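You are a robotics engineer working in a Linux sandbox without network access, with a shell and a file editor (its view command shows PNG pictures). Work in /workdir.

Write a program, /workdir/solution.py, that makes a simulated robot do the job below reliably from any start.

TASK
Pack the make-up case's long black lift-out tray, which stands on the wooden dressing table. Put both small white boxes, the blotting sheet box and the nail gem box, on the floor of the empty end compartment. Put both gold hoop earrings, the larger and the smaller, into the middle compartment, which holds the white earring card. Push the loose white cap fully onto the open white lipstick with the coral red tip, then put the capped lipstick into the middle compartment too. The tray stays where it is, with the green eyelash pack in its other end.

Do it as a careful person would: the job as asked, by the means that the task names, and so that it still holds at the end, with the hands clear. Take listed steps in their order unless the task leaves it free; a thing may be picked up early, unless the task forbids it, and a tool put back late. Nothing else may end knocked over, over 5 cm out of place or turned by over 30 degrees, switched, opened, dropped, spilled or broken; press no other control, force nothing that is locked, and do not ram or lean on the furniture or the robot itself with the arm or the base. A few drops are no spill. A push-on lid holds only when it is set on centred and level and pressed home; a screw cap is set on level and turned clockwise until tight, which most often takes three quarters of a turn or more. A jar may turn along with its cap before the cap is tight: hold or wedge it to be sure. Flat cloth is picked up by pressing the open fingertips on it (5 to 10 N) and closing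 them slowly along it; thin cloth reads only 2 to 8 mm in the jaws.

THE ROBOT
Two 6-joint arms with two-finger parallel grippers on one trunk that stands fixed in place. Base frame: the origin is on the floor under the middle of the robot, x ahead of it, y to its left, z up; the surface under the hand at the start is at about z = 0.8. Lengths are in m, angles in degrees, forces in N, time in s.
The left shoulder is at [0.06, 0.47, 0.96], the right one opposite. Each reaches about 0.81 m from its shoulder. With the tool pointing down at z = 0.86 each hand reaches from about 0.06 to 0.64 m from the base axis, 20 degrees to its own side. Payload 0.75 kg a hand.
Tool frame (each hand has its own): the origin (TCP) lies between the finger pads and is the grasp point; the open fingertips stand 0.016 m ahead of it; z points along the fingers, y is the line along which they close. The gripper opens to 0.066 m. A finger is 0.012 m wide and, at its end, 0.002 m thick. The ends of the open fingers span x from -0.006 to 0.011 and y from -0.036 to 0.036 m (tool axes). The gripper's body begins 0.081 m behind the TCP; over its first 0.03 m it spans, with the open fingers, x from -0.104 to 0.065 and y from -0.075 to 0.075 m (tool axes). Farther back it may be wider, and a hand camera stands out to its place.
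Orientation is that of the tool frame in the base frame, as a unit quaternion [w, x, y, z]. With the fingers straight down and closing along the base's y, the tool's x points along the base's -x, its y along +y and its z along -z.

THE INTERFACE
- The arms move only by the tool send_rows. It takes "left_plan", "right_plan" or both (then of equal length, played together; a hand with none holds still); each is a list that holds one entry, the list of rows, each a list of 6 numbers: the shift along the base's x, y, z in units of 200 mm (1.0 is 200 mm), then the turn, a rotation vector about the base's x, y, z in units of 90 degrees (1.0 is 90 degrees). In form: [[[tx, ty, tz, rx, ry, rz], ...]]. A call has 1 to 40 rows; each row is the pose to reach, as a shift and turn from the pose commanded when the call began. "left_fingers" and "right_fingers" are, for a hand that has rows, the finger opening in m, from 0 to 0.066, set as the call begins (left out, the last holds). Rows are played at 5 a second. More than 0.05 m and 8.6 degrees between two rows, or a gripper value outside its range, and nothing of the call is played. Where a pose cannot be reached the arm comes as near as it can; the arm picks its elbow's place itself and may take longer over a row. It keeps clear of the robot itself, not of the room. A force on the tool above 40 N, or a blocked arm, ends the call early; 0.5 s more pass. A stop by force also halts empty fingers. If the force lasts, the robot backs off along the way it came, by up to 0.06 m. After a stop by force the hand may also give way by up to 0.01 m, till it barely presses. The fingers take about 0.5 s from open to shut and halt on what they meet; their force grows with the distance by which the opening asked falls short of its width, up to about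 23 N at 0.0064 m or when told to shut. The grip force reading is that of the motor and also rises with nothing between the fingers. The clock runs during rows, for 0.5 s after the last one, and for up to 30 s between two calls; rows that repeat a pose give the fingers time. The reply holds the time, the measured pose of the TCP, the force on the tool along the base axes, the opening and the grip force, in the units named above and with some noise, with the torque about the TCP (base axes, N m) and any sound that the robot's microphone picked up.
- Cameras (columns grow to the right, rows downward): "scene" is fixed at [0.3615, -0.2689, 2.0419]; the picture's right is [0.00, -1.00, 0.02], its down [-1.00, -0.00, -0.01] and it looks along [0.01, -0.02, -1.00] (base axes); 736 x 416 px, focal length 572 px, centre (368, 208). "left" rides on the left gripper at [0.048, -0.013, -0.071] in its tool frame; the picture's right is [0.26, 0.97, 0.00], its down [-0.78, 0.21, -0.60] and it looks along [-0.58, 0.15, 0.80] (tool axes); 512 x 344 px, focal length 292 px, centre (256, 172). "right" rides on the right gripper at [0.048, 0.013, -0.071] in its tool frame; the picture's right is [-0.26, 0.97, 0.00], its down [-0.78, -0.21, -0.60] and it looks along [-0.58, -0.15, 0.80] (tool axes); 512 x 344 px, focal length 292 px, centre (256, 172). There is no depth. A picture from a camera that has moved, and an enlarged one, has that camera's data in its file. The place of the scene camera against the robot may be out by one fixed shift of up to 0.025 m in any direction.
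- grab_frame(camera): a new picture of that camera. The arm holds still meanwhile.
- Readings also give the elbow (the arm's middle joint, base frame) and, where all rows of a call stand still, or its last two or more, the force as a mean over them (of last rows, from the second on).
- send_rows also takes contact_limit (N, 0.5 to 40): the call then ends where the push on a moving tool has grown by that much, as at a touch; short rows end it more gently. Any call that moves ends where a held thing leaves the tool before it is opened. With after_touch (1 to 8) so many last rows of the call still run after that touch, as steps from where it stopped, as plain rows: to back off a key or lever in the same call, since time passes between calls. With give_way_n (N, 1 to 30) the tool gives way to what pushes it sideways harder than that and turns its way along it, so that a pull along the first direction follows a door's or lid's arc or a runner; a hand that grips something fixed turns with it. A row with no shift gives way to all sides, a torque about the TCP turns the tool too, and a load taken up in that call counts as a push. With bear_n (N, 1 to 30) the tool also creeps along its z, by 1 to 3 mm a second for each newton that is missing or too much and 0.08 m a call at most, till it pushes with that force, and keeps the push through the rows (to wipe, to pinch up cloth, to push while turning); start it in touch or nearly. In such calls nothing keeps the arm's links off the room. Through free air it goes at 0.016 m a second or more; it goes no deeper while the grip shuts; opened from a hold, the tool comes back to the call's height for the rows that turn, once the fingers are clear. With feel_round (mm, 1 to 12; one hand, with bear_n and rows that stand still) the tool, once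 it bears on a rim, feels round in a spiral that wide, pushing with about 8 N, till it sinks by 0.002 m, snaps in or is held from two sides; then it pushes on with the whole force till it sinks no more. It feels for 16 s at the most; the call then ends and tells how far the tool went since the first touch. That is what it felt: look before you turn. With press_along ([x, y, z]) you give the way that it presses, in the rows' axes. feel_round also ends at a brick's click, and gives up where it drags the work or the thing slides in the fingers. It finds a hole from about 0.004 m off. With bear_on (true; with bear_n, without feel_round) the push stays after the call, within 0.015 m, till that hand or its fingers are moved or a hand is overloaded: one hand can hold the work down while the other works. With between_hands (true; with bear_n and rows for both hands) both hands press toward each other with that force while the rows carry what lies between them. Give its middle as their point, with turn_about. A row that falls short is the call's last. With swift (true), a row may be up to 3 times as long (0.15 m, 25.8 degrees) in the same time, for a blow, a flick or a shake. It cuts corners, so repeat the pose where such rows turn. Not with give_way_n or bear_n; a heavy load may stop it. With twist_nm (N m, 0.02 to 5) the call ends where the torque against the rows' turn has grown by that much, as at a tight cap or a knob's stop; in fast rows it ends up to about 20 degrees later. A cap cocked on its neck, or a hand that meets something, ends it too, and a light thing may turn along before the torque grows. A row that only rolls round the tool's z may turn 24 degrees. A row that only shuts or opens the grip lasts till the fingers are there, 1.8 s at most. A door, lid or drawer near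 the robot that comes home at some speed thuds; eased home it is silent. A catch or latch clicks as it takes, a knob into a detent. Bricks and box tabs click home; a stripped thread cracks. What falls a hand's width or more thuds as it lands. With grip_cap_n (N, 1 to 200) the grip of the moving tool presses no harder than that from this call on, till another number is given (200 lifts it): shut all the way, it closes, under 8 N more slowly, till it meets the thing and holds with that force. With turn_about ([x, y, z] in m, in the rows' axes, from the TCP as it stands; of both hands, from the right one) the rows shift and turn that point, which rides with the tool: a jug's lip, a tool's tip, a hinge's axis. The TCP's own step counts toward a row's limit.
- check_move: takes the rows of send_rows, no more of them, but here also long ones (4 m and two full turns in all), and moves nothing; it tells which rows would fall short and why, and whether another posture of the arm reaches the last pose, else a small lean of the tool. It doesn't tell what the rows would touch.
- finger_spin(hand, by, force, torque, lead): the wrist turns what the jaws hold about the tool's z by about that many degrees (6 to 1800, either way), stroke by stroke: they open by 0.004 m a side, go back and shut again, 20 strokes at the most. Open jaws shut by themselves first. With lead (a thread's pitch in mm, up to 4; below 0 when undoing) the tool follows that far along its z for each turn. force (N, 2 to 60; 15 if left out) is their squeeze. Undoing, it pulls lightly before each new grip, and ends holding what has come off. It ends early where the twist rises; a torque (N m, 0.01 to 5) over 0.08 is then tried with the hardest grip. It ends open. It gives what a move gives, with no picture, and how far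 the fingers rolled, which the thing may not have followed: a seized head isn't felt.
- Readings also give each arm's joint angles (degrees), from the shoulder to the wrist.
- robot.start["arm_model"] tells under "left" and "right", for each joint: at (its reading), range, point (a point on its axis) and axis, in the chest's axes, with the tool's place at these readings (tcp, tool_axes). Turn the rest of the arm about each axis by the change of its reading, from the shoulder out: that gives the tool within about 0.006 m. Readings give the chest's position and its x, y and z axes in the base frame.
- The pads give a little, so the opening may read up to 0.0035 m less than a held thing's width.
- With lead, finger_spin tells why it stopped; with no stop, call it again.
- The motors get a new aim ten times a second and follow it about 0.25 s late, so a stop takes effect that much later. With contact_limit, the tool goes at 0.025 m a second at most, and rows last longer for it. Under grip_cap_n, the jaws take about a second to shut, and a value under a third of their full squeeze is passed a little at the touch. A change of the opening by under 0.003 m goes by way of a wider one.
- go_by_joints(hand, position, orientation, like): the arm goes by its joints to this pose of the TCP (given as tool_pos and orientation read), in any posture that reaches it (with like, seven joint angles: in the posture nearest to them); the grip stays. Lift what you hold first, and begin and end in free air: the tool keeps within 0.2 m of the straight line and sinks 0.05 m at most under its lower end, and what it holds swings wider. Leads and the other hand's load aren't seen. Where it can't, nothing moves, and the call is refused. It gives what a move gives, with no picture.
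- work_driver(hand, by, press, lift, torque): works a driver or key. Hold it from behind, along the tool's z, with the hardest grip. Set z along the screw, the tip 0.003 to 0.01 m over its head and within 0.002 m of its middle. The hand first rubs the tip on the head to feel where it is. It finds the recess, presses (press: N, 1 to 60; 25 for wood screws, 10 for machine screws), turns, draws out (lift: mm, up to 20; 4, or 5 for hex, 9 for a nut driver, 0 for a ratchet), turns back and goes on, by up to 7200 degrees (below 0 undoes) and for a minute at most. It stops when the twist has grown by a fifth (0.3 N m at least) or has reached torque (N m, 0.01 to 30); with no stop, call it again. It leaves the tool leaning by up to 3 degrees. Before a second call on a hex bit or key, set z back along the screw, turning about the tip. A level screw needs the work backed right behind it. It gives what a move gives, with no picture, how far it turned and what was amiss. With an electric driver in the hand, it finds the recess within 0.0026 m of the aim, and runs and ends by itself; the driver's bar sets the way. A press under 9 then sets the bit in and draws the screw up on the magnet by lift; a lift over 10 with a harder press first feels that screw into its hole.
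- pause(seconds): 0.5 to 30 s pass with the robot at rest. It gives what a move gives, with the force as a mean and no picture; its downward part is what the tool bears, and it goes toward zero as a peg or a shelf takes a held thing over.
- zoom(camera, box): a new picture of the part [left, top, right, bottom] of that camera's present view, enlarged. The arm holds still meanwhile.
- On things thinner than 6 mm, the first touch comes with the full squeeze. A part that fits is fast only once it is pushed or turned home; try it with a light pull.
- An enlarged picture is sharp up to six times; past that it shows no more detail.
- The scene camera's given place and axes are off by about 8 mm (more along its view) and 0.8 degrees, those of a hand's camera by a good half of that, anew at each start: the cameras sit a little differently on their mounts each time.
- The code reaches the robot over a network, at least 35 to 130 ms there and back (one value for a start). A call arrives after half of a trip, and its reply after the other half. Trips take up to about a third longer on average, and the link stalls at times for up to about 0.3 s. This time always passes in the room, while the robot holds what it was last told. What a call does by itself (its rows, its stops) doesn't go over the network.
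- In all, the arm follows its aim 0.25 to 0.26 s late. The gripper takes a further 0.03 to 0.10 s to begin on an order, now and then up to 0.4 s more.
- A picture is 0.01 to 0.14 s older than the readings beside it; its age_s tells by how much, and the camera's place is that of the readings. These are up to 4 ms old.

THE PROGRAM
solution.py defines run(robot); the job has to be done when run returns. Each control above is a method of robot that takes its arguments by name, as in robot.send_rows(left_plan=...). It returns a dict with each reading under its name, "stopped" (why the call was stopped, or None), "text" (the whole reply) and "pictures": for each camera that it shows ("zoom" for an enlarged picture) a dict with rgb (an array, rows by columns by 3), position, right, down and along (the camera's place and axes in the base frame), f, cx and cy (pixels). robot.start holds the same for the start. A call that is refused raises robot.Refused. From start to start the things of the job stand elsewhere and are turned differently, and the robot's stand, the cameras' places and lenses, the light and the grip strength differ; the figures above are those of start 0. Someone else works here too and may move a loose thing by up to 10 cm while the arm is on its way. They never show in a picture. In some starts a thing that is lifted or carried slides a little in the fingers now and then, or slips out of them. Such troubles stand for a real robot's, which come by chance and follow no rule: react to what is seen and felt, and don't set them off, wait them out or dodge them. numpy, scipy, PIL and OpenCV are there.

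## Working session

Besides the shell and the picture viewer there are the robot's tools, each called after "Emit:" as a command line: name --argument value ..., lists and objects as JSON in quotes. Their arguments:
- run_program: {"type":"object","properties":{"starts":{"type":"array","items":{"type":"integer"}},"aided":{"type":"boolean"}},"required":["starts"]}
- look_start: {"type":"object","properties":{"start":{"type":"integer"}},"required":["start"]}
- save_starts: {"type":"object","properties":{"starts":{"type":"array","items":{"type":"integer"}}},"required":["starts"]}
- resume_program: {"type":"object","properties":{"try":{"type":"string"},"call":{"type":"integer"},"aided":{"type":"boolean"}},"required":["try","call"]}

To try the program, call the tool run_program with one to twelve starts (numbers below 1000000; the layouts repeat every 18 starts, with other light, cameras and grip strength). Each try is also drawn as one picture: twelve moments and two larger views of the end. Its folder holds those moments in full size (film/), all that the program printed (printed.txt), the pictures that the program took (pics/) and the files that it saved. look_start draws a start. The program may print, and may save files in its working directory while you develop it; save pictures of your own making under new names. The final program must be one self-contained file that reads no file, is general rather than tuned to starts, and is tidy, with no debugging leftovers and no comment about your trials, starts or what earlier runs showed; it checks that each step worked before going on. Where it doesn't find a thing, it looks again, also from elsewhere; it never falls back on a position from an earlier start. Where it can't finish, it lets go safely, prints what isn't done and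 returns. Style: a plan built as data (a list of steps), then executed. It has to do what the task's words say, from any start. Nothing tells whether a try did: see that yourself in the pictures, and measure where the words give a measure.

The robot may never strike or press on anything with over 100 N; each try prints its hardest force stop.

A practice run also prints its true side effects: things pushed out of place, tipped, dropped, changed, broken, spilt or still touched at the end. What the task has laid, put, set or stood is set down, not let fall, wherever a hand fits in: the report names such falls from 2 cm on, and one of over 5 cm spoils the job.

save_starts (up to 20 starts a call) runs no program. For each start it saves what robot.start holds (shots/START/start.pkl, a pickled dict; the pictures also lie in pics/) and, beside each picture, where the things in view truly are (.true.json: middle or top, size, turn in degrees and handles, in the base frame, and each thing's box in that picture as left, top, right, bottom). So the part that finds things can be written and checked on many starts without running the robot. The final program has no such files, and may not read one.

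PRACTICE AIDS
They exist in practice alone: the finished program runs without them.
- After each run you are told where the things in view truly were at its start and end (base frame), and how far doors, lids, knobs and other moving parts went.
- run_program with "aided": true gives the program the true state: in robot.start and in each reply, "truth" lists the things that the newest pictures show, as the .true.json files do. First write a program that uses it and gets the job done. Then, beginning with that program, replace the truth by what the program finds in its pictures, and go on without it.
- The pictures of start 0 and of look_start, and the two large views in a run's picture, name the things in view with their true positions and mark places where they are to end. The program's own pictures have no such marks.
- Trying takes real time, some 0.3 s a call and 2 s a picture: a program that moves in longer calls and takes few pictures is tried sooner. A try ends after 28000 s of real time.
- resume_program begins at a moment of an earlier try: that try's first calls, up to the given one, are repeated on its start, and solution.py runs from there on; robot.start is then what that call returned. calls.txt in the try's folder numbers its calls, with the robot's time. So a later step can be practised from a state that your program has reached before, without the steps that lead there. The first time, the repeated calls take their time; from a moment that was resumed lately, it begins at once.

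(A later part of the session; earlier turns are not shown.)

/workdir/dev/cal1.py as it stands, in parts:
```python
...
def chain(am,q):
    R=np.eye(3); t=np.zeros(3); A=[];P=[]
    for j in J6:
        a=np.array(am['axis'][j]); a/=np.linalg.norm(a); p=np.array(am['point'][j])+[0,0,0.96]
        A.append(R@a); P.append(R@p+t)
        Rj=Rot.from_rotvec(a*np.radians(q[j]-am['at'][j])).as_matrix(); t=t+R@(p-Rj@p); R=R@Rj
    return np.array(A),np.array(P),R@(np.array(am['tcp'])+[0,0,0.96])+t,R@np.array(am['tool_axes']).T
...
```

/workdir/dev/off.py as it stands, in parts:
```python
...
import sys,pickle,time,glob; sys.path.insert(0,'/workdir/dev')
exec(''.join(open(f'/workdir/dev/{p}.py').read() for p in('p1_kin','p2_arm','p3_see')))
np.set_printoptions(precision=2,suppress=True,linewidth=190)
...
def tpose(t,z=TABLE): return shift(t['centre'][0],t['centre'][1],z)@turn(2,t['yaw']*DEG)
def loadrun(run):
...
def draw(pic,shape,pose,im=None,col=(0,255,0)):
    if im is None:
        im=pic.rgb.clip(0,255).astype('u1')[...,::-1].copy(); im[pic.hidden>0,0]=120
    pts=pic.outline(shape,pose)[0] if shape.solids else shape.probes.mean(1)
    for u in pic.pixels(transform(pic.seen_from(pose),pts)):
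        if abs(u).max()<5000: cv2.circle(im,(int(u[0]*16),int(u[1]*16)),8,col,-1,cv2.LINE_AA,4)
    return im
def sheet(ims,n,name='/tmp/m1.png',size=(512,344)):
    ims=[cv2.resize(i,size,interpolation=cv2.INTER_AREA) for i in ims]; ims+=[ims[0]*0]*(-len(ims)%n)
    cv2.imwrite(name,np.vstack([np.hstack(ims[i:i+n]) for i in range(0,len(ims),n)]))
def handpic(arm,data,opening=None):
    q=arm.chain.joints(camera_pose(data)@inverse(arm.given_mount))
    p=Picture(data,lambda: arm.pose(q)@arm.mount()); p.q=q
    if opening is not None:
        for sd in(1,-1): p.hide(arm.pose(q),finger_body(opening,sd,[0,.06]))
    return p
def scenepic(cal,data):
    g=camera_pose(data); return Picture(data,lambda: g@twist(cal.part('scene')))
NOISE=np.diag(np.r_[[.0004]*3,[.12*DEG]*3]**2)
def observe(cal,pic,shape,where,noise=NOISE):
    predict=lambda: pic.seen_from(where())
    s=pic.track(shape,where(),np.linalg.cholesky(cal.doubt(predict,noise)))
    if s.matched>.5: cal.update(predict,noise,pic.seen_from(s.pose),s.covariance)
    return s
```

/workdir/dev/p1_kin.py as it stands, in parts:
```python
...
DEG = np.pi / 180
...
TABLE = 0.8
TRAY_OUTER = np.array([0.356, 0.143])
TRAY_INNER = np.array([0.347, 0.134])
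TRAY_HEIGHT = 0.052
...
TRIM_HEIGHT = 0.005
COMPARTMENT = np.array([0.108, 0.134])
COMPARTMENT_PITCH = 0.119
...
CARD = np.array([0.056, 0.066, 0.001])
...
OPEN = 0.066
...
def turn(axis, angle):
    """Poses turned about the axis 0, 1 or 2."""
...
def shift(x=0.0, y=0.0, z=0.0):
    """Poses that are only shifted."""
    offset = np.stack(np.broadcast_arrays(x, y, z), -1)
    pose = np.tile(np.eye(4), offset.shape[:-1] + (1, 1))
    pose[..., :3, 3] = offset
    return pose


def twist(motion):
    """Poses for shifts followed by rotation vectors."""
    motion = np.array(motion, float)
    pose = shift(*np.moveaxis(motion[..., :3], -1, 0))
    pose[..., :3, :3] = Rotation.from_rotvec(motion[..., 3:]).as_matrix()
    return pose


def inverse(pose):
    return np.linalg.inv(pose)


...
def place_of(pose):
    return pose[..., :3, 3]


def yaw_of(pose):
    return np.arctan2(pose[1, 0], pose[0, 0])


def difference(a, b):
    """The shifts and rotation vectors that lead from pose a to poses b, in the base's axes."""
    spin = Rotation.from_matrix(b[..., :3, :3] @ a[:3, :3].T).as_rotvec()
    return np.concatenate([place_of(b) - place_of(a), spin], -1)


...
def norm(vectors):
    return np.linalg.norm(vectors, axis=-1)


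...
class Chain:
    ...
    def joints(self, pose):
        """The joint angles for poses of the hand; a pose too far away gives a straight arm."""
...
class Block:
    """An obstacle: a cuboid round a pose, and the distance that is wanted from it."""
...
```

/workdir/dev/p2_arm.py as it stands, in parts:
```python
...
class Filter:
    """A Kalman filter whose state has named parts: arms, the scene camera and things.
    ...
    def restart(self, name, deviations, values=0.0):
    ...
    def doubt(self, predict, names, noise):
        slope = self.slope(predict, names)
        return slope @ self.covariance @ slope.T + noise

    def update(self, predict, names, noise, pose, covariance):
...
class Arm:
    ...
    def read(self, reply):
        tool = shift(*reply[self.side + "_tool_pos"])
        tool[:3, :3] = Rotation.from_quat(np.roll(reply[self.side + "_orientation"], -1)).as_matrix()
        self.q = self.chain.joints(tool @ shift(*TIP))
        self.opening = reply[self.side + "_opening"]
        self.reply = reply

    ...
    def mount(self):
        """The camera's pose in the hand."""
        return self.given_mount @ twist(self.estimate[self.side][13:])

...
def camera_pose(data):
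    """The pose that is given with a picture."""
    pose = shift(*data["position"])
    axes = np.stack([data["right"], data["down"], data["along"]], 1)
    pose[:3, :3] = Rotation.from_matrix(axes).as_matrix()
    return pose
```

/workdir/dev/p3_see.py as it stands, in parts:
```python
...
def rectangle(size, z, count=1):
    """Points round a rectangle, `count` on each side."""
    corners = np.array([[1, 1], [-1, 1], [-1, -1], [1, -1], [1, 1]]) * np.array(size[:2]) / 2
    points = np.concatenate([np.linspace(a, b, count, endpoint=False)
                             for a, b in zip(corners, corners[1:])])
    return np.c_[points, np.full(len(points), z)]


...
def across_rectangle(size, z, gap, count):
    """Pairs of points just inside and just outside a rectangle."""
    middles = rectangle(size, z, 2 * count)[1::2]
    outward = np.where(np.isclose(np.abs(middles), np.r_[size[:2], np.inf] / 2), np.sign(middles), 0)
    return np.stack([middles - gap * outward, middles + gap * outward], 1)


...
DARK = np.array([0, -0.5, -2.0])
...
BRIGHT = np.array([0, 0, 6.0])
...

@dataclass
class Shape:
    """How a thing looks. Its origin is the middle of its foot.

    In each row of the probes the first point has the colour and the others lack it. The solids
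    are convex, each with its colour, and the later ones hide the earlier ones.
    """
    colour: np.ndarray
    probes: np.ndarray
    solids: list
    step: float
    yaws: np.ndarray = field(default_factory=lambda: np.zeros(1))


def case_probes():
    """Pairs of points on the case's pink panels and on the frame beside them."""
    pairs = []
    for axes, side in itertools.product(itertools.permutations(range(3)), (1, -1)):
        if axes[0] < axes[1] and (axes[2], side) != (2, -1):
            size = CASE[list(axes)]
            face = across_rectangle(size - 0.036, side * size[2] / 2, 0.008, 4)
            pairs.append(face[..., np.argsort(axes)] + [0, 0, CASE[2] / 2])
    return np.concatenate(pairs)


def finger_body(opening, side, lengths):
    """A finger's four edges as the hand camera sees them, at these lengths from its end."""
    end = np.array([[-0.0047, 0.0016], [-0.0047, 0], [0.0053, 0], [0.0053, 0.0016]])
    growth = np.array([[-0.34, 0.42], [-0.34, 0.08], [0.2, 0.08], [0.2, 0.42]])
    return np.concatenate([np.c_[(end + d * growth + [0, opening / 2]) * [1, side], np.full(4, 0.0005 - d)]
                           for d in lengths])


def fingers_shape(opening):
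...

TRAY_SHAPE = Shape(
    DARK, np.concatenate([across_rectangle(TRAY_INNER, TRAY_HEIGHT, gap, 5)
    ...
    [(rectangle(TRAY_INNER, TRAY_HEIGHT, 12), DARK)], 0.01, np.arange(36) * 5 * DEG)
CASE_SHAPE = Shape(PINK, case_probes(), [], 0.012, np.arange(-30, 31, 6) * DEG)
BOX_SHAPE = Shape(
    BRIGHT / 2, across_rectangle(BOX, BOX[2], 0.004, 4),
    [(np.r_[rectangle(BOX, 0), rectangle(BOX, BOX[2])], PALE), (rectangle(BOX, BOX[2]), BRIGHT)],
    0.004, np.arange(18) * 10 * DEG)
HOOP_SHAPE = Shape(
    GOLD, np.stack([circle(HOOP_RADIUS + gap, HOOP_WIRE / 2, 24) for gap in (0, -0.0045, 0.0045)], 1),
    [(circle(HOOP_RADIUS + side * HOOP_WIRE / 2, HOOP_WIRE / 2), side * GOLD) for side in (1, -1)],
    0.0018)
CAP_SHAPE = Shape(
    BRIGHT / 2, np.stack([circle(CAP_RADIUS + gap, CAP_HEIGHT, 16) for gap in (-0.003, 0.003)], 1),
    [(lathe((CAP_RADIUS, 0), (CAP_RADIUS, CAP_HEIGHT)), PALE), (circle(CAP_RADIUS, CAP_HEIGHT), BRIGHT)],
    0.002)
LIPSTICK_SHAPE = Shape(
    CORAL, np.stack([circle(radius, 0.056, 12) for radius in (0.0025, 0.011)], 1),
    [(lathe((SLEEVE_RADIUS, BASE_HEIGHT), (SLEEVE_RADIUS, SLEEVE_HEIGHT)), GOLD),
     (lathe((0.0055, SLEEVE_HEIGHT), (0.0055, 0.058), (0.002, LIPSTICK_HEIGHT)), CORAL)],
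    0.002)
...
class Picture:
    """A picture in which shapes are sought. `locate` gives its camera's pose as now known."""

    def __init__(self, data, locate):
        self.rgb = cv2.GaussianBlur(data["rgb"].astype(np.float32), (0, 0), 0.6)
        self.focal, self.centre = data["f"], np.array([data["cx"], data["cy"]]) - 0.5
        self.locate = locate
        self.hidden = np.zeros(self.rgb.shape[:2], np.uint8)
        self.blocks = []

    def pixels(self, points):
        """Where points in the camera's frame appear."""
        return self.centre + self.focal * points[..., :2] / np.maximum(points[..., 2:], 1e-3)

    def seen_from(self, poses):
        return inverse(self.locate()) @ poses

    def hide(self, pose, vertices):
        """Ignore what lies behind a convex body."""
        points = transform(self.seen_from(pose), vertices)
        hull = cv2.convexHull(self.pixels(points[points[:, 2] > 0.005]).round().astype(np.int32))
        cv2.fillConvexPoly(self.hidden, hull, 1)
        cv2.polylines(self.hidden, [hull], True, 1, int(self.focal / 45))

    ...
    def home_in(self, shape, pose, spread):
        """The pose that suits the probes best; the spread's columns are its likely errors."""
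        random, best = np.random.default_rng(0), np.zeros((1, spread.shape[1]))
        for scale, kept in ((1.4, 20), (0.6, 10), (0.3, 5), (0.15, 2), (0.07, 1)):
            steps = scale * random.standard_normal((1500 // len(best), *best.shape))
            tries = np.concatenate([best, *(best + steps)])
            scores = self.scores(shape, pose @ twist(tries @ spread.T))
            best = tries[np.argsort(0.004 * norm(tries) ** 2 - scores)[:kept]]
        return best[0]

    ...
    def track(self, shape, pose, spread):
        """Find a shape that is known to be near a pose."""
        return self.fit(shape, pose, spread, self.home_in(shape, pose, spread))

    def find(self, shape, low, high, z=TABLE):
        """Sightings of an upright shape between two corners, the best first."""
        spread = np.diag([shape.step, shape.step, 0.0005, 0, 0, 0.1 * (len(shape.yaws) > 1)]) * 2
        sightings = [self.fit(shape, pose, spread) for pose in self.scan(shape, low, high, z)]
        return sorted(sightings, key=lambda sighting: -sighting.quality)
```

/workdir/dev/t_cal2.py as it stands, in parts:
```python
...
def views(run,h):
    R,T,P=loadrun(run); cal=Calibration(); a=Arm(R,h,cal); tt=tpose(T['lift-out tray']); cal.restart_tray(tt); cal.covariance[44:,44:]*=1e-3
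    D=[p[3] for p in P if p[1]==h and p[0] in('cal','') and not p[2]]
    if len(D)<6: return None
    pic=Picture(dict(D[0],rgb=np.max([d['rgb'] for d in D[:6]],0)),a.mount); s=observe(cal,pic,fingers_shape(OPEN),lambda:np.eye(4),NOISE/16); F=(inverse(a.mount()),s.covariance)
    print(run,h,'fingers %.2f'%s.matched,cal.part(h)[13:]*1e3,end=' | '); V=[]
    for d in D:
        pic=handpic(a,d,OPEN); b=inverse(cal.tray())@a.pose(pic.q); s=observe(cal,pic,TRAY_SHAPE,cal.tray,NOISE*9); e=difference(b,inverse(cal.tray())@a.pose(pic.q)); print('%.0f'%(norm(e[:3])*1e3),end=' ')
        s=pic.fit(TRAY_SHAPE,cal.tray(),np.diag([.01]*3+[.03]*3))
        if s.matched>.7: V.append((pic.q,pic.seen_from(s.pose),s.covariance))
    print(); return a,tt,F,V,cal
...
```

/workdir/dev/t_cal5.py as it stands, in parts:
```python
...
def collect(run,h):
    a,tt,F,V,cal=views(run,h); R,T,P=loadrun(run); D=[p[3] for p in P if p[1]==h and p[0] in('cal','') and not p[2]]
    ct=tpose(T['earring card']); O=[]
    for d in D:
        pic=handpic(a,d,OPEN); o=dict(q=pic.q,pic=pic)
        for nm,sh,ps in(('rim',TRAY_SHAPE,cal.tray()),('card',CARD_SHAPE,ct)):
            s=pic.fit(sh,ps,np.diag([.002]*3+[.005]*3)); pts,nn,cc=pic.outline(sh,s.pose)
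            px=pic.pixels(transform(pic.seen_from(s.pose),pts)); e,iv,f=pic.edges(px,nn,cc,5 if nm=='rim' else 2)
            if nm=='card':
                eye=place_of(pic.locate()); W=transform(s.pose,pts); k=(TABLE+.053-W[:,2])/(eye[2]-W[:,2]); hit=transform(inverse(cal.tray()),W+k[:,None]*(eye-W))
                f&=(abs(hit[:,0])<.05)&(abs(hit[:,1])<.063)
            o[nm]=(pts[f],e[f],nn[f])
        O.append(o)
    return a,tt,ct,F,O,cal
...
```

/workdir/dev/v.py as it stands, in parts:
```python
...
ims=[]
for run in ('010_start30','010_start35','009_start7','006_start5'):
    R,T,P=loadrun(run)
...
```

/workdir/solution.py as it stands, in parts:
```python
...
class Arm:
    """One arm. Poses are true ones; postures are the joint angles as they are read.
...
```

View /tmp/m1.png

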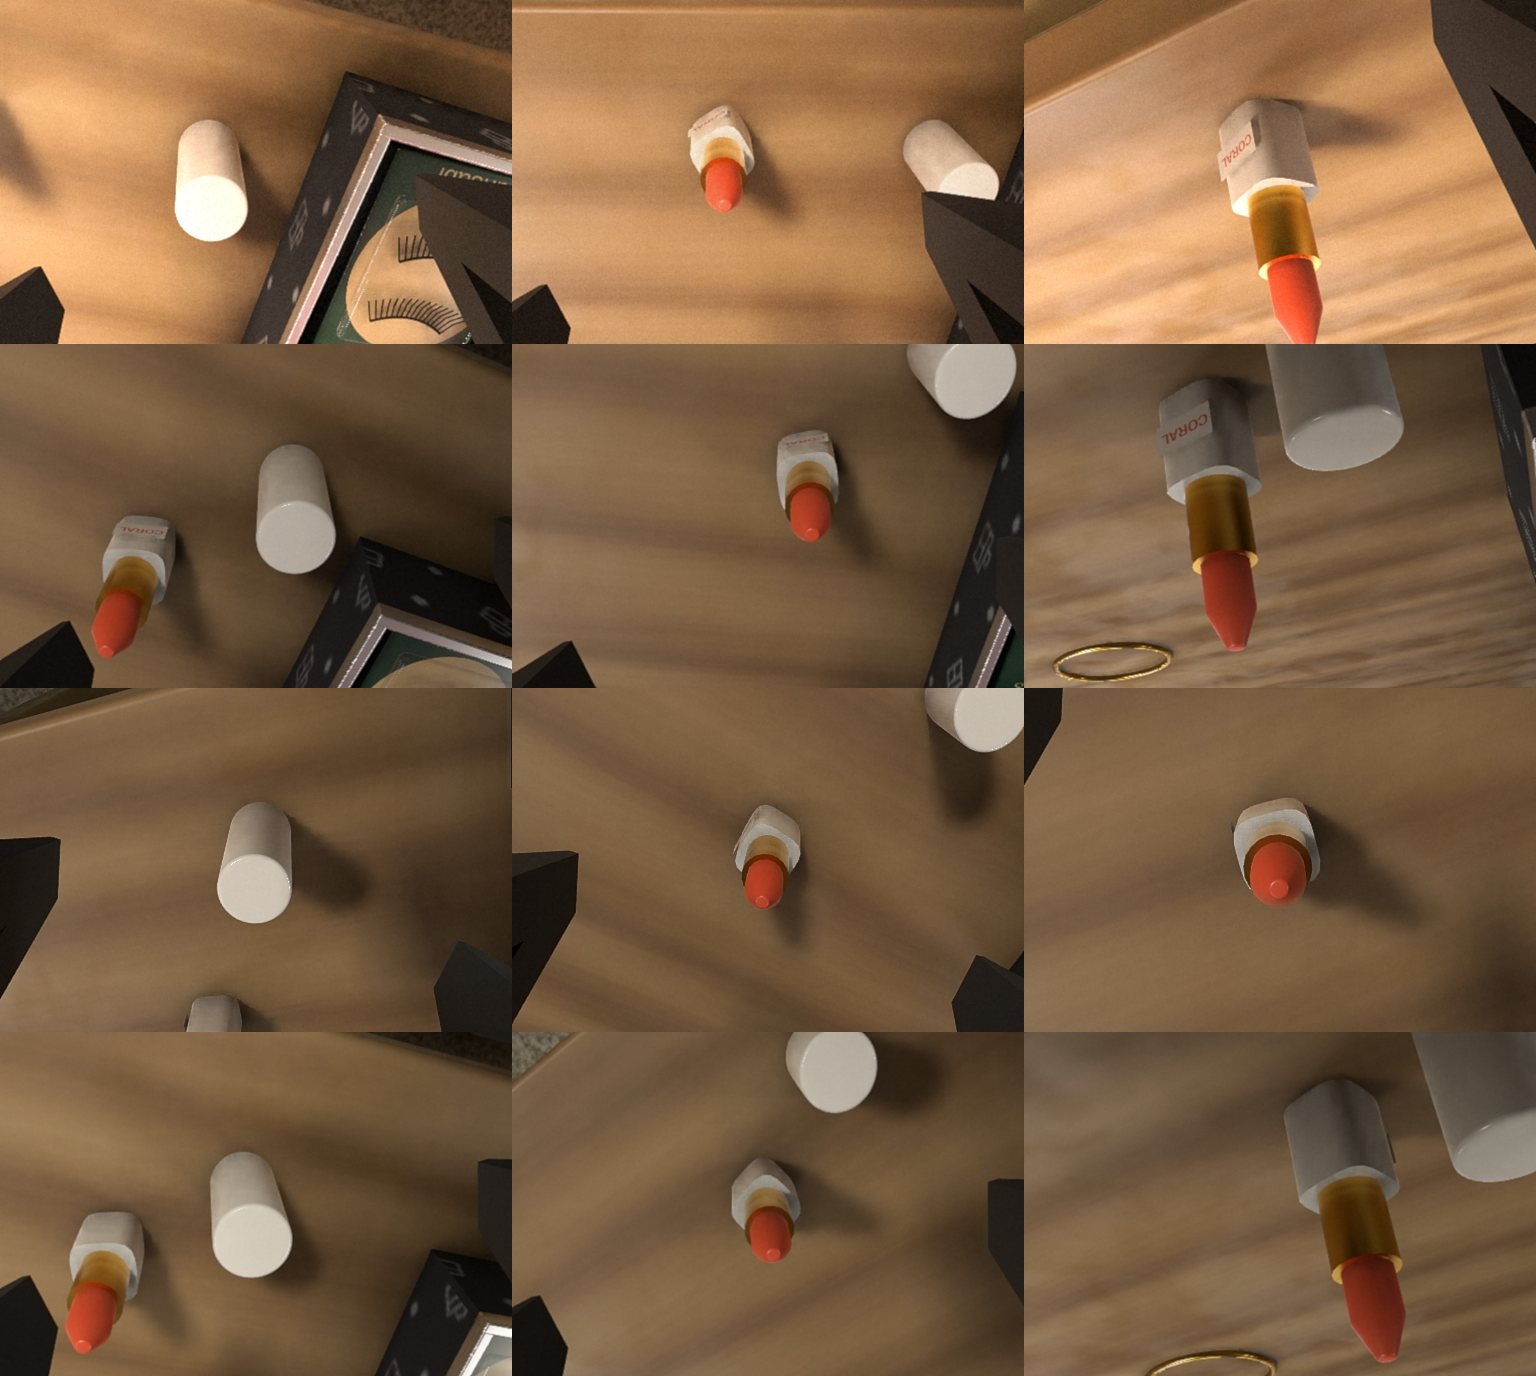

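```bash
cd /workdir/dev; python - <<'E'
s=open('p3_see.py').read()
a=s.index('@dataclass\nclass Shape'); b=s.index('def case_probes')
s=s[:a]+'''@dataclass
class Shape:
    """How a thing looks. Its origin is the middle of its foot.

    In each row of the probes the first point has the colour and the others lack it. The solids
    are convex, each with its colour, and the later ones hide the earlier ones. The step and the
    yaws are those of a search, and the slop is how far the outline may be from the solids'.
    """
    colour: np.ndarray
    probes: np.ndarray
    solids: list
    step: float
    yaws: np.ndarray = field(default_factory=lambda: np.zeros(1))
    slop: float = 0.0002

    @property
    def size(self):
        vertices = np.concatenate([vertices for vertices, _ in self.solids])
        return np.abs(vertices).max(0) * [2, 2, 1]


'''+s[b:]
a=s.index('TRAY_SHAPE = Shape('); b=s.index('CASE_SHAPE')
s=s[:a]+'''HALF_TURN = np.arange(18) * 10 * DEG
TRAY_SHAPE = Shape(
    DARK, np.concatenate([across_rectangle(TRAY_INNER, TRAY_HEIGHT, gap, 5)
                          for gap in (0.003, 0.007, 0.014)]),
    [(rectangle(TRAY_INNER, TRAY_HEIGHT - TRIM_HEIGHT / 3, 12), DARK)],
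    0.01, np.arange(36) * 5 * DEG, slop=0.0015)
CARD_SHAPE = Shape(
    BRIGHT / 3, np.concatenate([across_rectangle(CARD, CARD[2], gap, 4) for gap in (0.002, 0.005)]),
    [(rectangle(CARD, CARD[2], 3), BRIGHT / 3)], 0.003, HALF_TURN)
'''+s[b:]
s=s.replace("0.004, np.arange(18) * 10 * DEG)","0.004, HALF_TURN)").replace("    0.0018)\n","    0.0018, slop=0.0006)\n")
s=s.replace('''    """A picture in which shapes are sought. `locate` gives its camera's pose as now known."""

    def __init__(self, data, locate):
''','''    """A picture in which shapes are sought. `locate` gives its camera's pose as now known."""

    random = np.random.default_rng(0)

    def __init__(self, camera, data, locate):
        self.camera, self.locate = camera, locate
''').replace("        self.locate = locate\n        self.hidden","        self.hidden")
s=s.replace("random, best = np.random.default_rng(0), np.zeros((1, spread.shape[1]))","best = np.zeros((1, spread.shape[1]))").replace("scale * random.standard","scale * self.random.standard")
open('p3_see.py','w').write(s)
E
cat > p4_world.py <<'E'


# ----------------------------------------------------------------------------- things

class Thing:
    """A thing that stands upright. Its place and yaw are a part of the estimate."""

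    def __init__(self, name, shape, estimate):
        self.name, self.shape, self.estimate = name, shape, estimate
        self.foot = None

    def pose(self):
        x, y, yaw = self.estimate[self.name]
        return shift(x, y, self.foot) @ turn(2, yaw)

    def assume(self, pose, doubt):
        """Take it to stand at this pose, give or take a length."""
        self.foot = pose[2, 3]
        self.estimate.restart(self.name, self.deviations(doubt), [*pose[:2, 3], yaw_of(pose)])

    def loosen(self, doubt):
        self.estimate.loosen(self.name, self.deviations(doubt))

    def deviations(self, doubt):
        return [doubt, doubt, min(doubt / self.shape.size[0], 0.2) * (len(self.shape.yaws) > 1)]

    def observe(self, picture, least=0.6):
        """Find it near its place and learn from that. Tells whether it is there."""
        def predict():
            return picture.seen_from(self.pose())

        names, slop, width = (picture.camera, self.name), self.shape.slop, self.shape.size[1]
        to_eye = np.r_[place_of(inverse(predict())), 0, 0, 0] * 2 * slop / width
        noise = np.diag(np.repeat([slop, slop / width], 3) ** 2) + np.outer(to_eye, to_eye)
        spread = np.linalg.cholesky(self.estimate.doubt(predict, names, noise))
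        sighting = picture.track(self.shape, self.pose(), spread)
        if sighting.quality > least:
            self.estimate.update(predict, names, noise, picture.seen_from(sighting.pose),
                                 sighting.covariance)
        self.sighting = sighting
        return sighting.quality > least


def tray_walls(tray, berth=0.008):
    """The four walls and the two dividers."""
    inner = COMPARTMENT_PITCH - COMPARTMENT[0]
    across, along = (TRAY_OUTER - TRAY_INNER)[::-1] / 2
    walls = [((0, (TRAY_OUTER[1] - across) / 2), (TRAY_OUTER[0], across)),
             (((TRAY_OUTER[0] - along) / 2, 0), (along, TRAY_OUTER[1])),
             ((COMPARTMENT_PITCH / 2, 0), (inner / 2, TRAY_OUTER[1]))]
    return [Block(tray @ shift(side * x, side * y, TRAY_HEIGHT / 2), np.r_[size, TRAY_HEIGHT], berth)
            for (x, y), size in walls for side in (1, -1)]
E
python - <<'E'
s=open('/workdir/dev/off.py').read()
s=s.replace("('p1_kin','p2_arm','p3_see')","('p1_kin','p2_arm','p3_see','p4_world')")
s=s[:s.index('def handpic')]+'''def handpic(arm,data,opening=None):
    q=arm.chain.joints(camera_pose(data)@inverse(arm.given_mount))
    p=Picture(arm.side,data,lambda: arm.pose(q)@arm.mount()); p.q=q
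    if opening is not None:
        for sd in(1,-1): p.hide(arm.pose(q),finger_body(opening,sd,[0,.06]))
    return p
def scenepic(est,data):
    g=camera_pose(data); return Picture('scene',data,lambda: g@twist(est['scene']))
def fitfingers(a,D):
    pic=Picture(a.side,dict(D[0],rgb=np.max([d['rgb'] for d in D],0)),a.mount); N=np.diag(np.r_[[.0001]*3,[.1*DEG]*3]**2); pr=lambda: inverse(a.mount())
    for i in range(3):
        s=pic.track(fingers_shape(OPEN),np.eye(4),np.linalg.cholesky(a.estimate.doubt(pr,[a.side],N)))
        if s.matched>.6: a.estimate.update(pr,[a.side],N,pic.seen_from(s.pose),s.covariance); return
    print('no fingers')
SH={'blotting sheet box':BOX_SHAPE,'nail gem box':BOX_SHAPE,'hoop60':HOOP_SHAPE,'hoop62':HOOP_SHAPE,'lipstick cap':CAP_SHAPE,'lipstick':LIPSTICK_SHAPE}
def calib(run,h,n=8,verbose=True):
    R,T,P=loadrun(run); est=Filter(); a=Arm(R,h,est); D=[p[3] for p in P if p[1]==h and p[0] in('cal','') and not p[2]][:n]
    if len(D)<6: return None
    tray=Thing('tray',TRAY_SHAPE,est); card=Thing('card',CARD_SHAPE,est); tray.assume(tpose(T['lift-out tray']),.02); card.assume(tpose(T['earring card'],TABLE+.003),.02)
    fitfingers(a,D); out=''
    for d in D:
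        pic=handpic(a,d,OPEN); b=inverse(tray.pose())@a.pose(pic.q); ok=tray.observe(pic); pic.blocks=tray_walls(tray.pose()); ok2=card.observe(pic)
        out+=' %.2f/%.2f:%.1f'%(tray.sighting.quality,card.sighting.quality,norm(difference(b,inverse(tray.pose())@a.pose(pic.q))[:3])*1e3)
    if verbose: print(run,h,out)
    return a,tray,card,T,P
'''
open('/workdir/dev/off.py','w').write(s)
E
cat > t_w1.py <<'E'
from off import *
ims=[]
for run in ('010_start30','010_start35','009_start7','006_start5'):
  for h in('left','right'):
    for n in (8,20) if run[:3]=='010' else (8,):
        c=calib(run,h,n)
        if not c: continue
        a,tray,card,T,P=c; print('   ',a.estimate[h][:12]/DEG,a.estimate[h][12:]*1e3)
        sh=shift(*a.chain.shoulder); g=sh@turn(2,-a.estimate[h][0])@inverse(sh); u=lambda p: np.arctan2(*(p[:2]-a.chain.shoulder[:2])[::-1])
        g=sh@turn(2,u(np.array(T['earring card']['centre']))-u(place_of(card.pose())))@inverse(sh)
        print('    tray',(place_of(g@tray.pose())[:2]-T['lift-out tray']['centre'][:2])*1e3,'card',(place_of(g@card.pose())[:2]-T['earring card']['centre'][:2])*1e3)
        th={}
        for tag,cam,z,d,last in P:
            nm=tag.replace(' side','')
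            if cam!=h or nm not in SH: continue
            pic=handpic(a,d,OPEN); t0=time.time()
            if nm not in th:
                th[nm]=Thing(nm,SH[nm],a.estimate); c=np.array(T[nm]['centre'][:2]); S=pic.find(SH[nm],c-.13,c+.13)
                ex=' found '+' '.join('%.2f@%.0f'%(s.quality,norm(place_of(s.pose)[:2]-c)*1e3) for s in S)+' %.1fs'%(time.time()-t0)
                th[nm].assume(min(S,key=lambda s:norm(place_of(s.pose)[:2]-c)).pose,.01)
            else: ex=''
            b=place_of(a.pose(pic.q))[2]; th[nm].observe(pic,.3); s=th[nm].sighting
            print('    %-20s z%d view %.2f match %.2f'%(tag,z,s.in_view,s.matched),(place_of(g@th[nm].pose())[:2]-T[nm]['centre'][:2])*1e3,'dz %.1f'%((place_of(a.pose(pic.q))[2]-b)*1e3),ex)
            if n==8 and z and nm.startswith('lip'): ims.append(draw(pic,SH[nm],th[nm].pose()))
sheet(ims[:12],3)
E
time python t_w1.py
```

```text
010_start30 left  0.55/0.66:3.7 0.98/0.99:6.6 0.60/0.07:2.3 0.75/0.70:3.5 0.70/0.76:6.3 0.99/0.27:0.8 0.91/0.34:1.4 0.58/0.00:0.0
    [ 0.25 -1.63  1.93 -2.08  1.63 -4.28 -0.    0.11  0.1  -3.14 -0.25  1.59] [  0.69   2.03  -2.07  10.11  -8.26 -24.57 -18.37]
    tray [6.36 4.98] card [-2.03  3.4 ]
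    blotting sheet box   z0 view 1.00 match 0.87 [-7.01  8.64] dz 0.3  found 1.00@113 0.89@11 0.28@21 0.24@103 0.3s
    nail gem box         z0 view 1.00 match 0.96 [-5.87  8.35] dz 0.1  found 0.96@11 0.38@19 0.14@125 0.12@43 0.2s
    hoop60               z0 view 1.00 match 0.64 [ 3.17 13.11] dz -0.0  found 0.62@5 0.1s
010_start30 left  0.60/0.43:74.0 0.57/0.29:0.0 0.12/0.66:1.8 0.22/0.23:0.0 0.12/0.13:0.0 0.10/0.12:0.0 0.47/0.38:0.0 0.17/0.15:0.0 0.15/0.00:0.0 0.47/0.00:0.0 0.78/0.00:11.0 0.22/0.12:0.0 0.18/0.11:0.0 0.46/0.00:0.0 0.58/0.00:0.0 0.58/0.00:0.0 0.22/0.00:0.0 0.27/0.00:0.0 0.48/0.28:0.0 0.49/0.16:0.0
    [-0.01 -5.68  2.76  0.83  1.76  1.65  0.   -1.07  0.19  0.28  0.62 -0.03] [  0.49  -0.91  -1.78  10.59  -0.46   7.82 -10.41]
    tray [82.81 31.99] card [-19.17  32.04]
    blotting sheet box   z0 view 1.00 match 0.78 [ 3.13 26.5 ] dz -14.4  found 0.41@135 0.36@26 0.14@9 0.12@122 0.2s
    nail gem box         z0 view 1.00 match 0.95 [11.64 23.14] dz -11.0  found 0.53@7 0.39@18 0.18@84 0.11@118 0.2s
    hoop60               z0 view 1.00 match 0.65 [25.43 26.77] dz -3.0  found 0.44@9 0.41@4 0.2s
010_start30 right  0.76/1.00:10.8 0.86/0.99:0.9 1.00/1.00:2.2 0.94/0.77:1.9 0.91/1.00:1.3 0.53/1.00:0.1 0.94/1.00:1.1 0.65/0.00:0.5
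    [-0.13  0.43 -0.87  3.33 -1.33 -1.4  -0.    0.03 -0.04 -0.01  0.16 -0.02] [-0.39  2.93 -0.88 -3.23  0.4  -4.42 -2.3 ]
    tray [4.35 2.46] card [4.3  4.87]
    hoop62               z0 view 1.00 match 0.58 [7.29 8.61] dz 0.1  found 0.53@15 0.1s
    hoop62               z1 view 1.00 match 0.77 [6.25 9.76] dz -0.0 
    lipstick cap         z0 view 1.00 match 0.95 [4.65 4.56] dz 0.0  found 0.95@8 0.30@120 0.17@173 0.14@11 0.1s
    lipstick cap         z1 view 1.00 match 0.97 [4.3  4.93] dz 0.0 
    lipstick             z0 view 1.00 match 0.64 [6.25 4.85] dz 0.3  found 0.49@8 0.43@14 0.19@98 0.00@128 0.1s
    lipstick             z1 view 1.00 match 0.84 [6.02 5.31] dz -0.1 
    lipstick side        z0 view 1.00 match 0.91 [6.47 5.22] dz -0.8 
    lipstick side        z1 view 0.93 match 0.71 [6.27 5.37] dz 0.1 
010_start30 right  0.71/1.00:16.2 0.80/0.99:5.6 1.00/1.00:3.9 0.95/0.79:1.9 0.91/1.00:0.3 0.51/1.00:0.1 0.95/1.00:1.3 0.65/0.00:0.3 0.94/1.00:0.3 0.80/0.00:0.3 0.93/1.00:1.5 0.61/0.00:0.3 0.69/0.70:0.5 0.87/1.00:0.7 0.54/0.00:0.0 0.94/1.00:0.5 0.86/1.00:0.2 0.99/1.00:0.1 0.83/1.00:0.4 0.93/1.00:0.1
    [ 0.17  0.7  -0.78  3.38 -1.49 -1.43  0.   -0.09  0.03  0.1   0.11  0.01] [ 2.62  2.69 -0.84 -3.31  0.8  -2.94 -2.59]
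    tray [4.15 3.43] card [4.   4.54]
    hoop62               z0 view 1.00 match 0.58 [6.59 6.98] dz 0.0  found 0.53@15 0.1s
    hoop62               z1 view 1.00 match 0.87 [6.54 6.54] dz -0.0 
    lipstick cap         z0 view 1.00 match 0.95 [6.12 3.64] dz 0.0  found 0.95@8 0.30@121 0.22@92 0.11@10 0.1s
    lipstick cap         z1 view 1.00 match 0.97 [5.89 3.91] dz 0.0 
    lipstick             z0 view 1.00 match 0.70 [6.92 3.83] dz -0.1  found 0.54@10 0.43@15 0.21@96 0.00@128 0.1s
    lipstick             z1 view 1.00 match 0.81 [7.07 3.99] dz -0.0 
    lipstick side        z0 view 1.00 match 0.91 [7.04 3.93] dz -0.7 
    lipstick side        z1 view 0.93 match 0.70 [6.91 4.02] dz 0.0 
010_start35 left  0.77/0.16:80.9 0.24/0.78:4.6 0.21/0.00:0.0 0.30/0.00:0.0 0.23/0.00:0.0 0.33/0.00:0.0 0.51/0.01:0.0 0.61/0.33:22.0
    [-0.09 -5.89  0.32  0.47  4.68 -1.47 -0.   -0.83 -0.01 -0.64  0.23 -0.14] [-0.06 -3.    4.35  0.65 14.98 -3.04 -7.01]
    tray [75.47 41.28] card [ 15.05 -28.47]
    blotting sheet box   z0 view 1.00 match 0.41 [29.86 30.32] dz 3.2  found 0.44@20 0.39@13 0.19@46 0.13@130 0.2s
    nail gem box         z0 view 0.98 match 0.60 [-1.07 37.94] dz 7.5  found 0.37@29 0.22@131 0.20@23 0.16@80 0.2s
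    hoop60               z0 view 1.00 match 0.31 [ 6.33 30.56] dz -4.0  found 0.24@18 0.23@37 0.23@41 0.20@24 0.2s
010_start35 left  0.71/0.70:57.9 0.22/0.28:0.0 0.28/0.00:0.0 0.29/0.00:0.0 0.21/0.00:0.0 0.21/0.00:0.0 0.49/0.17:0.0 0.40/0.29:0.0 0.04/0.10:0.0 0.17/0.00:0.0 0.26/0.13:0.0 0.26/0.16:0.0 0.30/0.62:25.7 0.37/0.15:0.0 0.61/0.16:19.1 0.62/0.01:4.2 0.62/0.06:4.1 0.49/0.09:0.0 0.54/0.07:0.0 0.26/0.00:0.0
    [-1.63 -4.79  1.47  1.96 -1.27 -2.74  0.   -0.63  0.06  2.34  1.12  0.56] [ 2.63 -2.31  4.51  0.51 16.26 -9.66 -8.54]
    tray [50.59  2.11] card [ 34.33 -64.96]
    blotting sheet box   z0 view 0.92 match 0.90 [-0.5   1.09] dz -18.7  found 0.21@43 0.17@11 0.15@61 0.15@126 0.2s
    nail gem box         z0 view 1.00 match 0.74 [ 9.45 -5.77] dz -7.2  found 0.52@10 0.32@26 0.23@88 0.19@100 0.2s
    hoop60               z0 view 1.00 match 0.43 [ 7.16 -5.63] dz -2.2  found 0.36@15 0.34@19 0.1s
010_start35 right  0.91/1.00:5.3 0.86/1.00:3.5 0.69/0.69:1.4 0.51/1.00:1.9 0.57/1.00:0.4 0.89/1.00:0.4 0.77/0.00:0.9 0.59/0.00:0.0
    [ 1.06  0.11 -0.93 -3.65 -0.71 -0.67 -0.    0.52  0.15  0.1   0.04 -0.1 ] [-0.38 -6.55 -2.45  7.58 11.35  9.01  1.26]
    tray [0.92 0.43] card [0.79 0.79]
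    hoop62               z0 view 1.00 match 0.57 [6.08 3.75] dz 0.0  found 0.58@6 0.1s
    hoop62               z1 view 1.00 match 0.81 [6.9  6.91] dz -0.0 
    lipstick cap         z0 view 1.00 match 0.99 [3.84 2.2 ] dz 0.0  found 0.98@6 0.24@107 0.16@46 0.13@9 0.1s
    lipstick cap         z1 view 1.00 match 0.98 [3.66 2.81] dz 0.1 
    lipstick             z0 view 1.00 match 0.84 [3.28 3.91] dz -0.1  found 0.67@5 0.10@84 0.07@66 0.06@51 0.1s
    lipstick             z1 view 1.00 match 0.91 [3.17 3.77] dz -0.1 
    lipstick side        z0 view 1.00 match 0.95 [2.81 3.74] dz 0.0 
    lipstick side        z1 view 1.00 match 0.76 [2.82 3.26] dz 0.2 
010_start35 right  0.91/1.00:5.1 0.88/1.00:3.8 0.71/0.67:1.3 0.41/1.00:2.0 0.57/1.00:0.4 0.89/1.00:0.4 0.79/0.00:0.8 0.63/0.00:0.4 0.71/0.00:0.5 0.95/1.00:0.4 0.67/0.85:0.2 0.92/1.00:0.1 0.75/0.00:0.1 0.66/0.00:0.4 0.62/0.48:0.1 0.80/1.00:0.1 0.92/1.00:0.5 0.60/0.67:0.3 0.83/1.00:0.2 0.61/1.00:0.2
    [ 0.81 -0.09 -0.59 -3.66 -0.96 -0.62 -0.    0.52  0.22  0.14 -0.    0.24] [ 0.53 -6.36 -2.51  7.63 12.    7.59  1.54]
    tray [ 0.53 -0.15] card [0.41 0.41]
    hoop62               z0 view 1.00 match 0.58 [5.14 4.16] dz -0.0  found 0.59@6 0.1s
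    hoop62               z1 view 1.00 match 0.81 [5.55 7.74] dz -0.0 
    lipstick cap         z0 view 1.00 match 0.99 [2.2  1.71] dz 0.0  found 0.98@5 0.25@104 0.17@48 0.12@11 0.1s
    lipstick cap         z1 view 1.00 match 0.98 [2.48 1.21] dz 0.0 
    lipstick             z0 view 1.00 match 0.84 [2.   2.59] dz -0.0  found 0.70@5 0.10@80 0.06@63 0.06@49 0.1s
    lipstick             z1 view 1.00 match 0.91 [2.16 2.37] dz -0.0 
    lipstick side        z0 view 1.00 match 0.95 [2.6  2.13] dz 0.6 
    lipstick side        z1 view 1.00 match 0.80 [2.65 1.75] dz 0.2 
009_start7 left  0.55/1.00:3.6 0.65/0.22:60.6 0.55/0.28:0.0 0.77/1.00:10.9 0.92/0.43:10.2 0.25/1.00:5.4
    [ 2.35 -1.09  1.06 -1.86 -0.65  1.17 -0.    0.21 -0.09  0.38 -0.04  0.36] [ 1.01  3.04  2.43  0.79  9.51 -0.82 -6.45]
    tray [ -1.96 -60.35] card [-1.47 -0.25]
    blotting sheet box   z0 view 1.00 match 0.99 [-4.35  0.44] dz -0.2  found 0.99@7 0.50@126 0.40@29 0.32@174 0.2s
    nail gem box         z0 view 1.00 match 0.99 [-5.11  3.23] dz -0.2  found 0.99@10 0.50@15 0.40@36 0.18@31 0.3s
    hoop60               z0 view 1.00 match 0.74 [-1.56  6.47] dz -0.0  found 0.75@11 0.18@129 0.1s
    hoop62               z0 view 1.00 match 0.87 [ 5.22 10.96] dz 0.1  found 0.87@17 0.1s
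    hoop62               z1 view 1.00 match 0.83 [ 5.48 11.46] dz -0.2 
    lipstick cap         z0 view 1.00 match 0.96 [2.01 5.91] dz -0.1  found 0.96@9 0.15@50 0.15@15 0.14@127 0.1s
    lipstick cap         z1 view 1.00 match 0.97 [1.74 5.53] dz -0.1 
    lipstick cap side    z0 view 1.00 match 0.99 [3.06 5.29] dz 1.7 
    lipstick cap side    z1 view 1.00 match 0.96 [3.41 5.51] dz 0.3 
    lipstick             z0 view 1.00 match 0.82 [3.85 5.44] dz -0.1  found 0.74@11 0.18@161 0.04@149 0.02@166 0.1s
    lipstick             z1 view 1.00 match 0.91 [3.96 5.61] dz -0.1 
    lipstick side        z0 view 1.00 match 0.61 [3.76 5.58] dz -0.2 
    lipstick side        z1 view 1.00 match 0.61 [3.84 6.08] dz -0.1 
006_start5 left  0.66/0.74:76.5 0.68/0.13:1.4 0.05/0.00:0.0 0.20/0.00:0.0 0.23/0.01:0.0 0.19/0.15:0.0
    [-0.61 -5.8  -0.35 -0.64  3.93 -0.61  0.   -0.58 -0.01  0.14  0.54 -0.02] [ 1.22  6.38 -2.54 -1.81 13.08  5.27 -7.03]
    tray [62.45 23.53] card [ 20.14 -36.09]
    blotting sheet box   z0 view 1.00 match 0.55 [1.92 3.6 ] dz 0.3  found 0.44@10 0.32@32 0.21@164 0.17@141 0.2s
    nail gem box         z0 view 1.00 match 0.55 [-0.42 12.25] dz 12.3  found 0.47@132 0.25@49 0.20@15 0.17@24 0.2s
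    hoop60               z0 view 1.00 match 0.33 [25.5  10.98] dz -6.3  found 0.21@31 0.21@26 0.19@5 0.1s
006_start5 right  0.91/1.00:2.7 0.88/0.99:5.0 0.46/1.00:1.1 0.78/1.00:3.1 0.58/0.92:0.6 0.96/0.99:0.5
    [-0.92 -0.2  -0.17  2.78  0.91 -0.45  0.    0.31  0.26  0.01  0.    0.16] [ 1.46 -2.53  0.88 12.07  4.73  3.76  4.32]
    tray [-1.69 -1.62] card [-1.52 -1.77]
    hoop62               z0 view 1.00 match 0.63 [-3.62 -2.14] dz -0.0  found 0.63@4 0.1s
    hoop62               z1 view 1.00 match 0.81 [-3.62 -2.01] dz -0.0 
    lipstick cap         z0 view 1.00 match 0.98 [-2.58 -0.16] dz -0.0  found 0.99@4 0.29@133 0.20@37 0.13@15 0.1s
    lipstick cap         z1 view 1.00 match 0.99 [-2.64 -0.24] dz -0.0 
    lipstick cap side    z0 view 1.00 match 0.97 [-4.86 -0.27] dz -0.7 
    lipstick cap side    z1 view 1.00 match 0.93 [-4.82  0.03] dz 0.0 
    lipstick             z0 view 1.00 match 0.76 [-5.28  0.83] dz -0.0  found 0.75@6 0.10@136 0.09@126 0.04@137 0.1s
    lipstick             z1 view 1.00 match 0.82 [-5.19  0.73] dz -0.0 
    lipstick side        z0 view 1.00 match 0.93 [-5.4   0.65] dz 0.1 
    lipstick side        z1 view 1.00 match 0.81 [-5.5   0.66] dz 0.1 
real	0m47.302s
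user	0m46.855s
sys	0m0.829s
```

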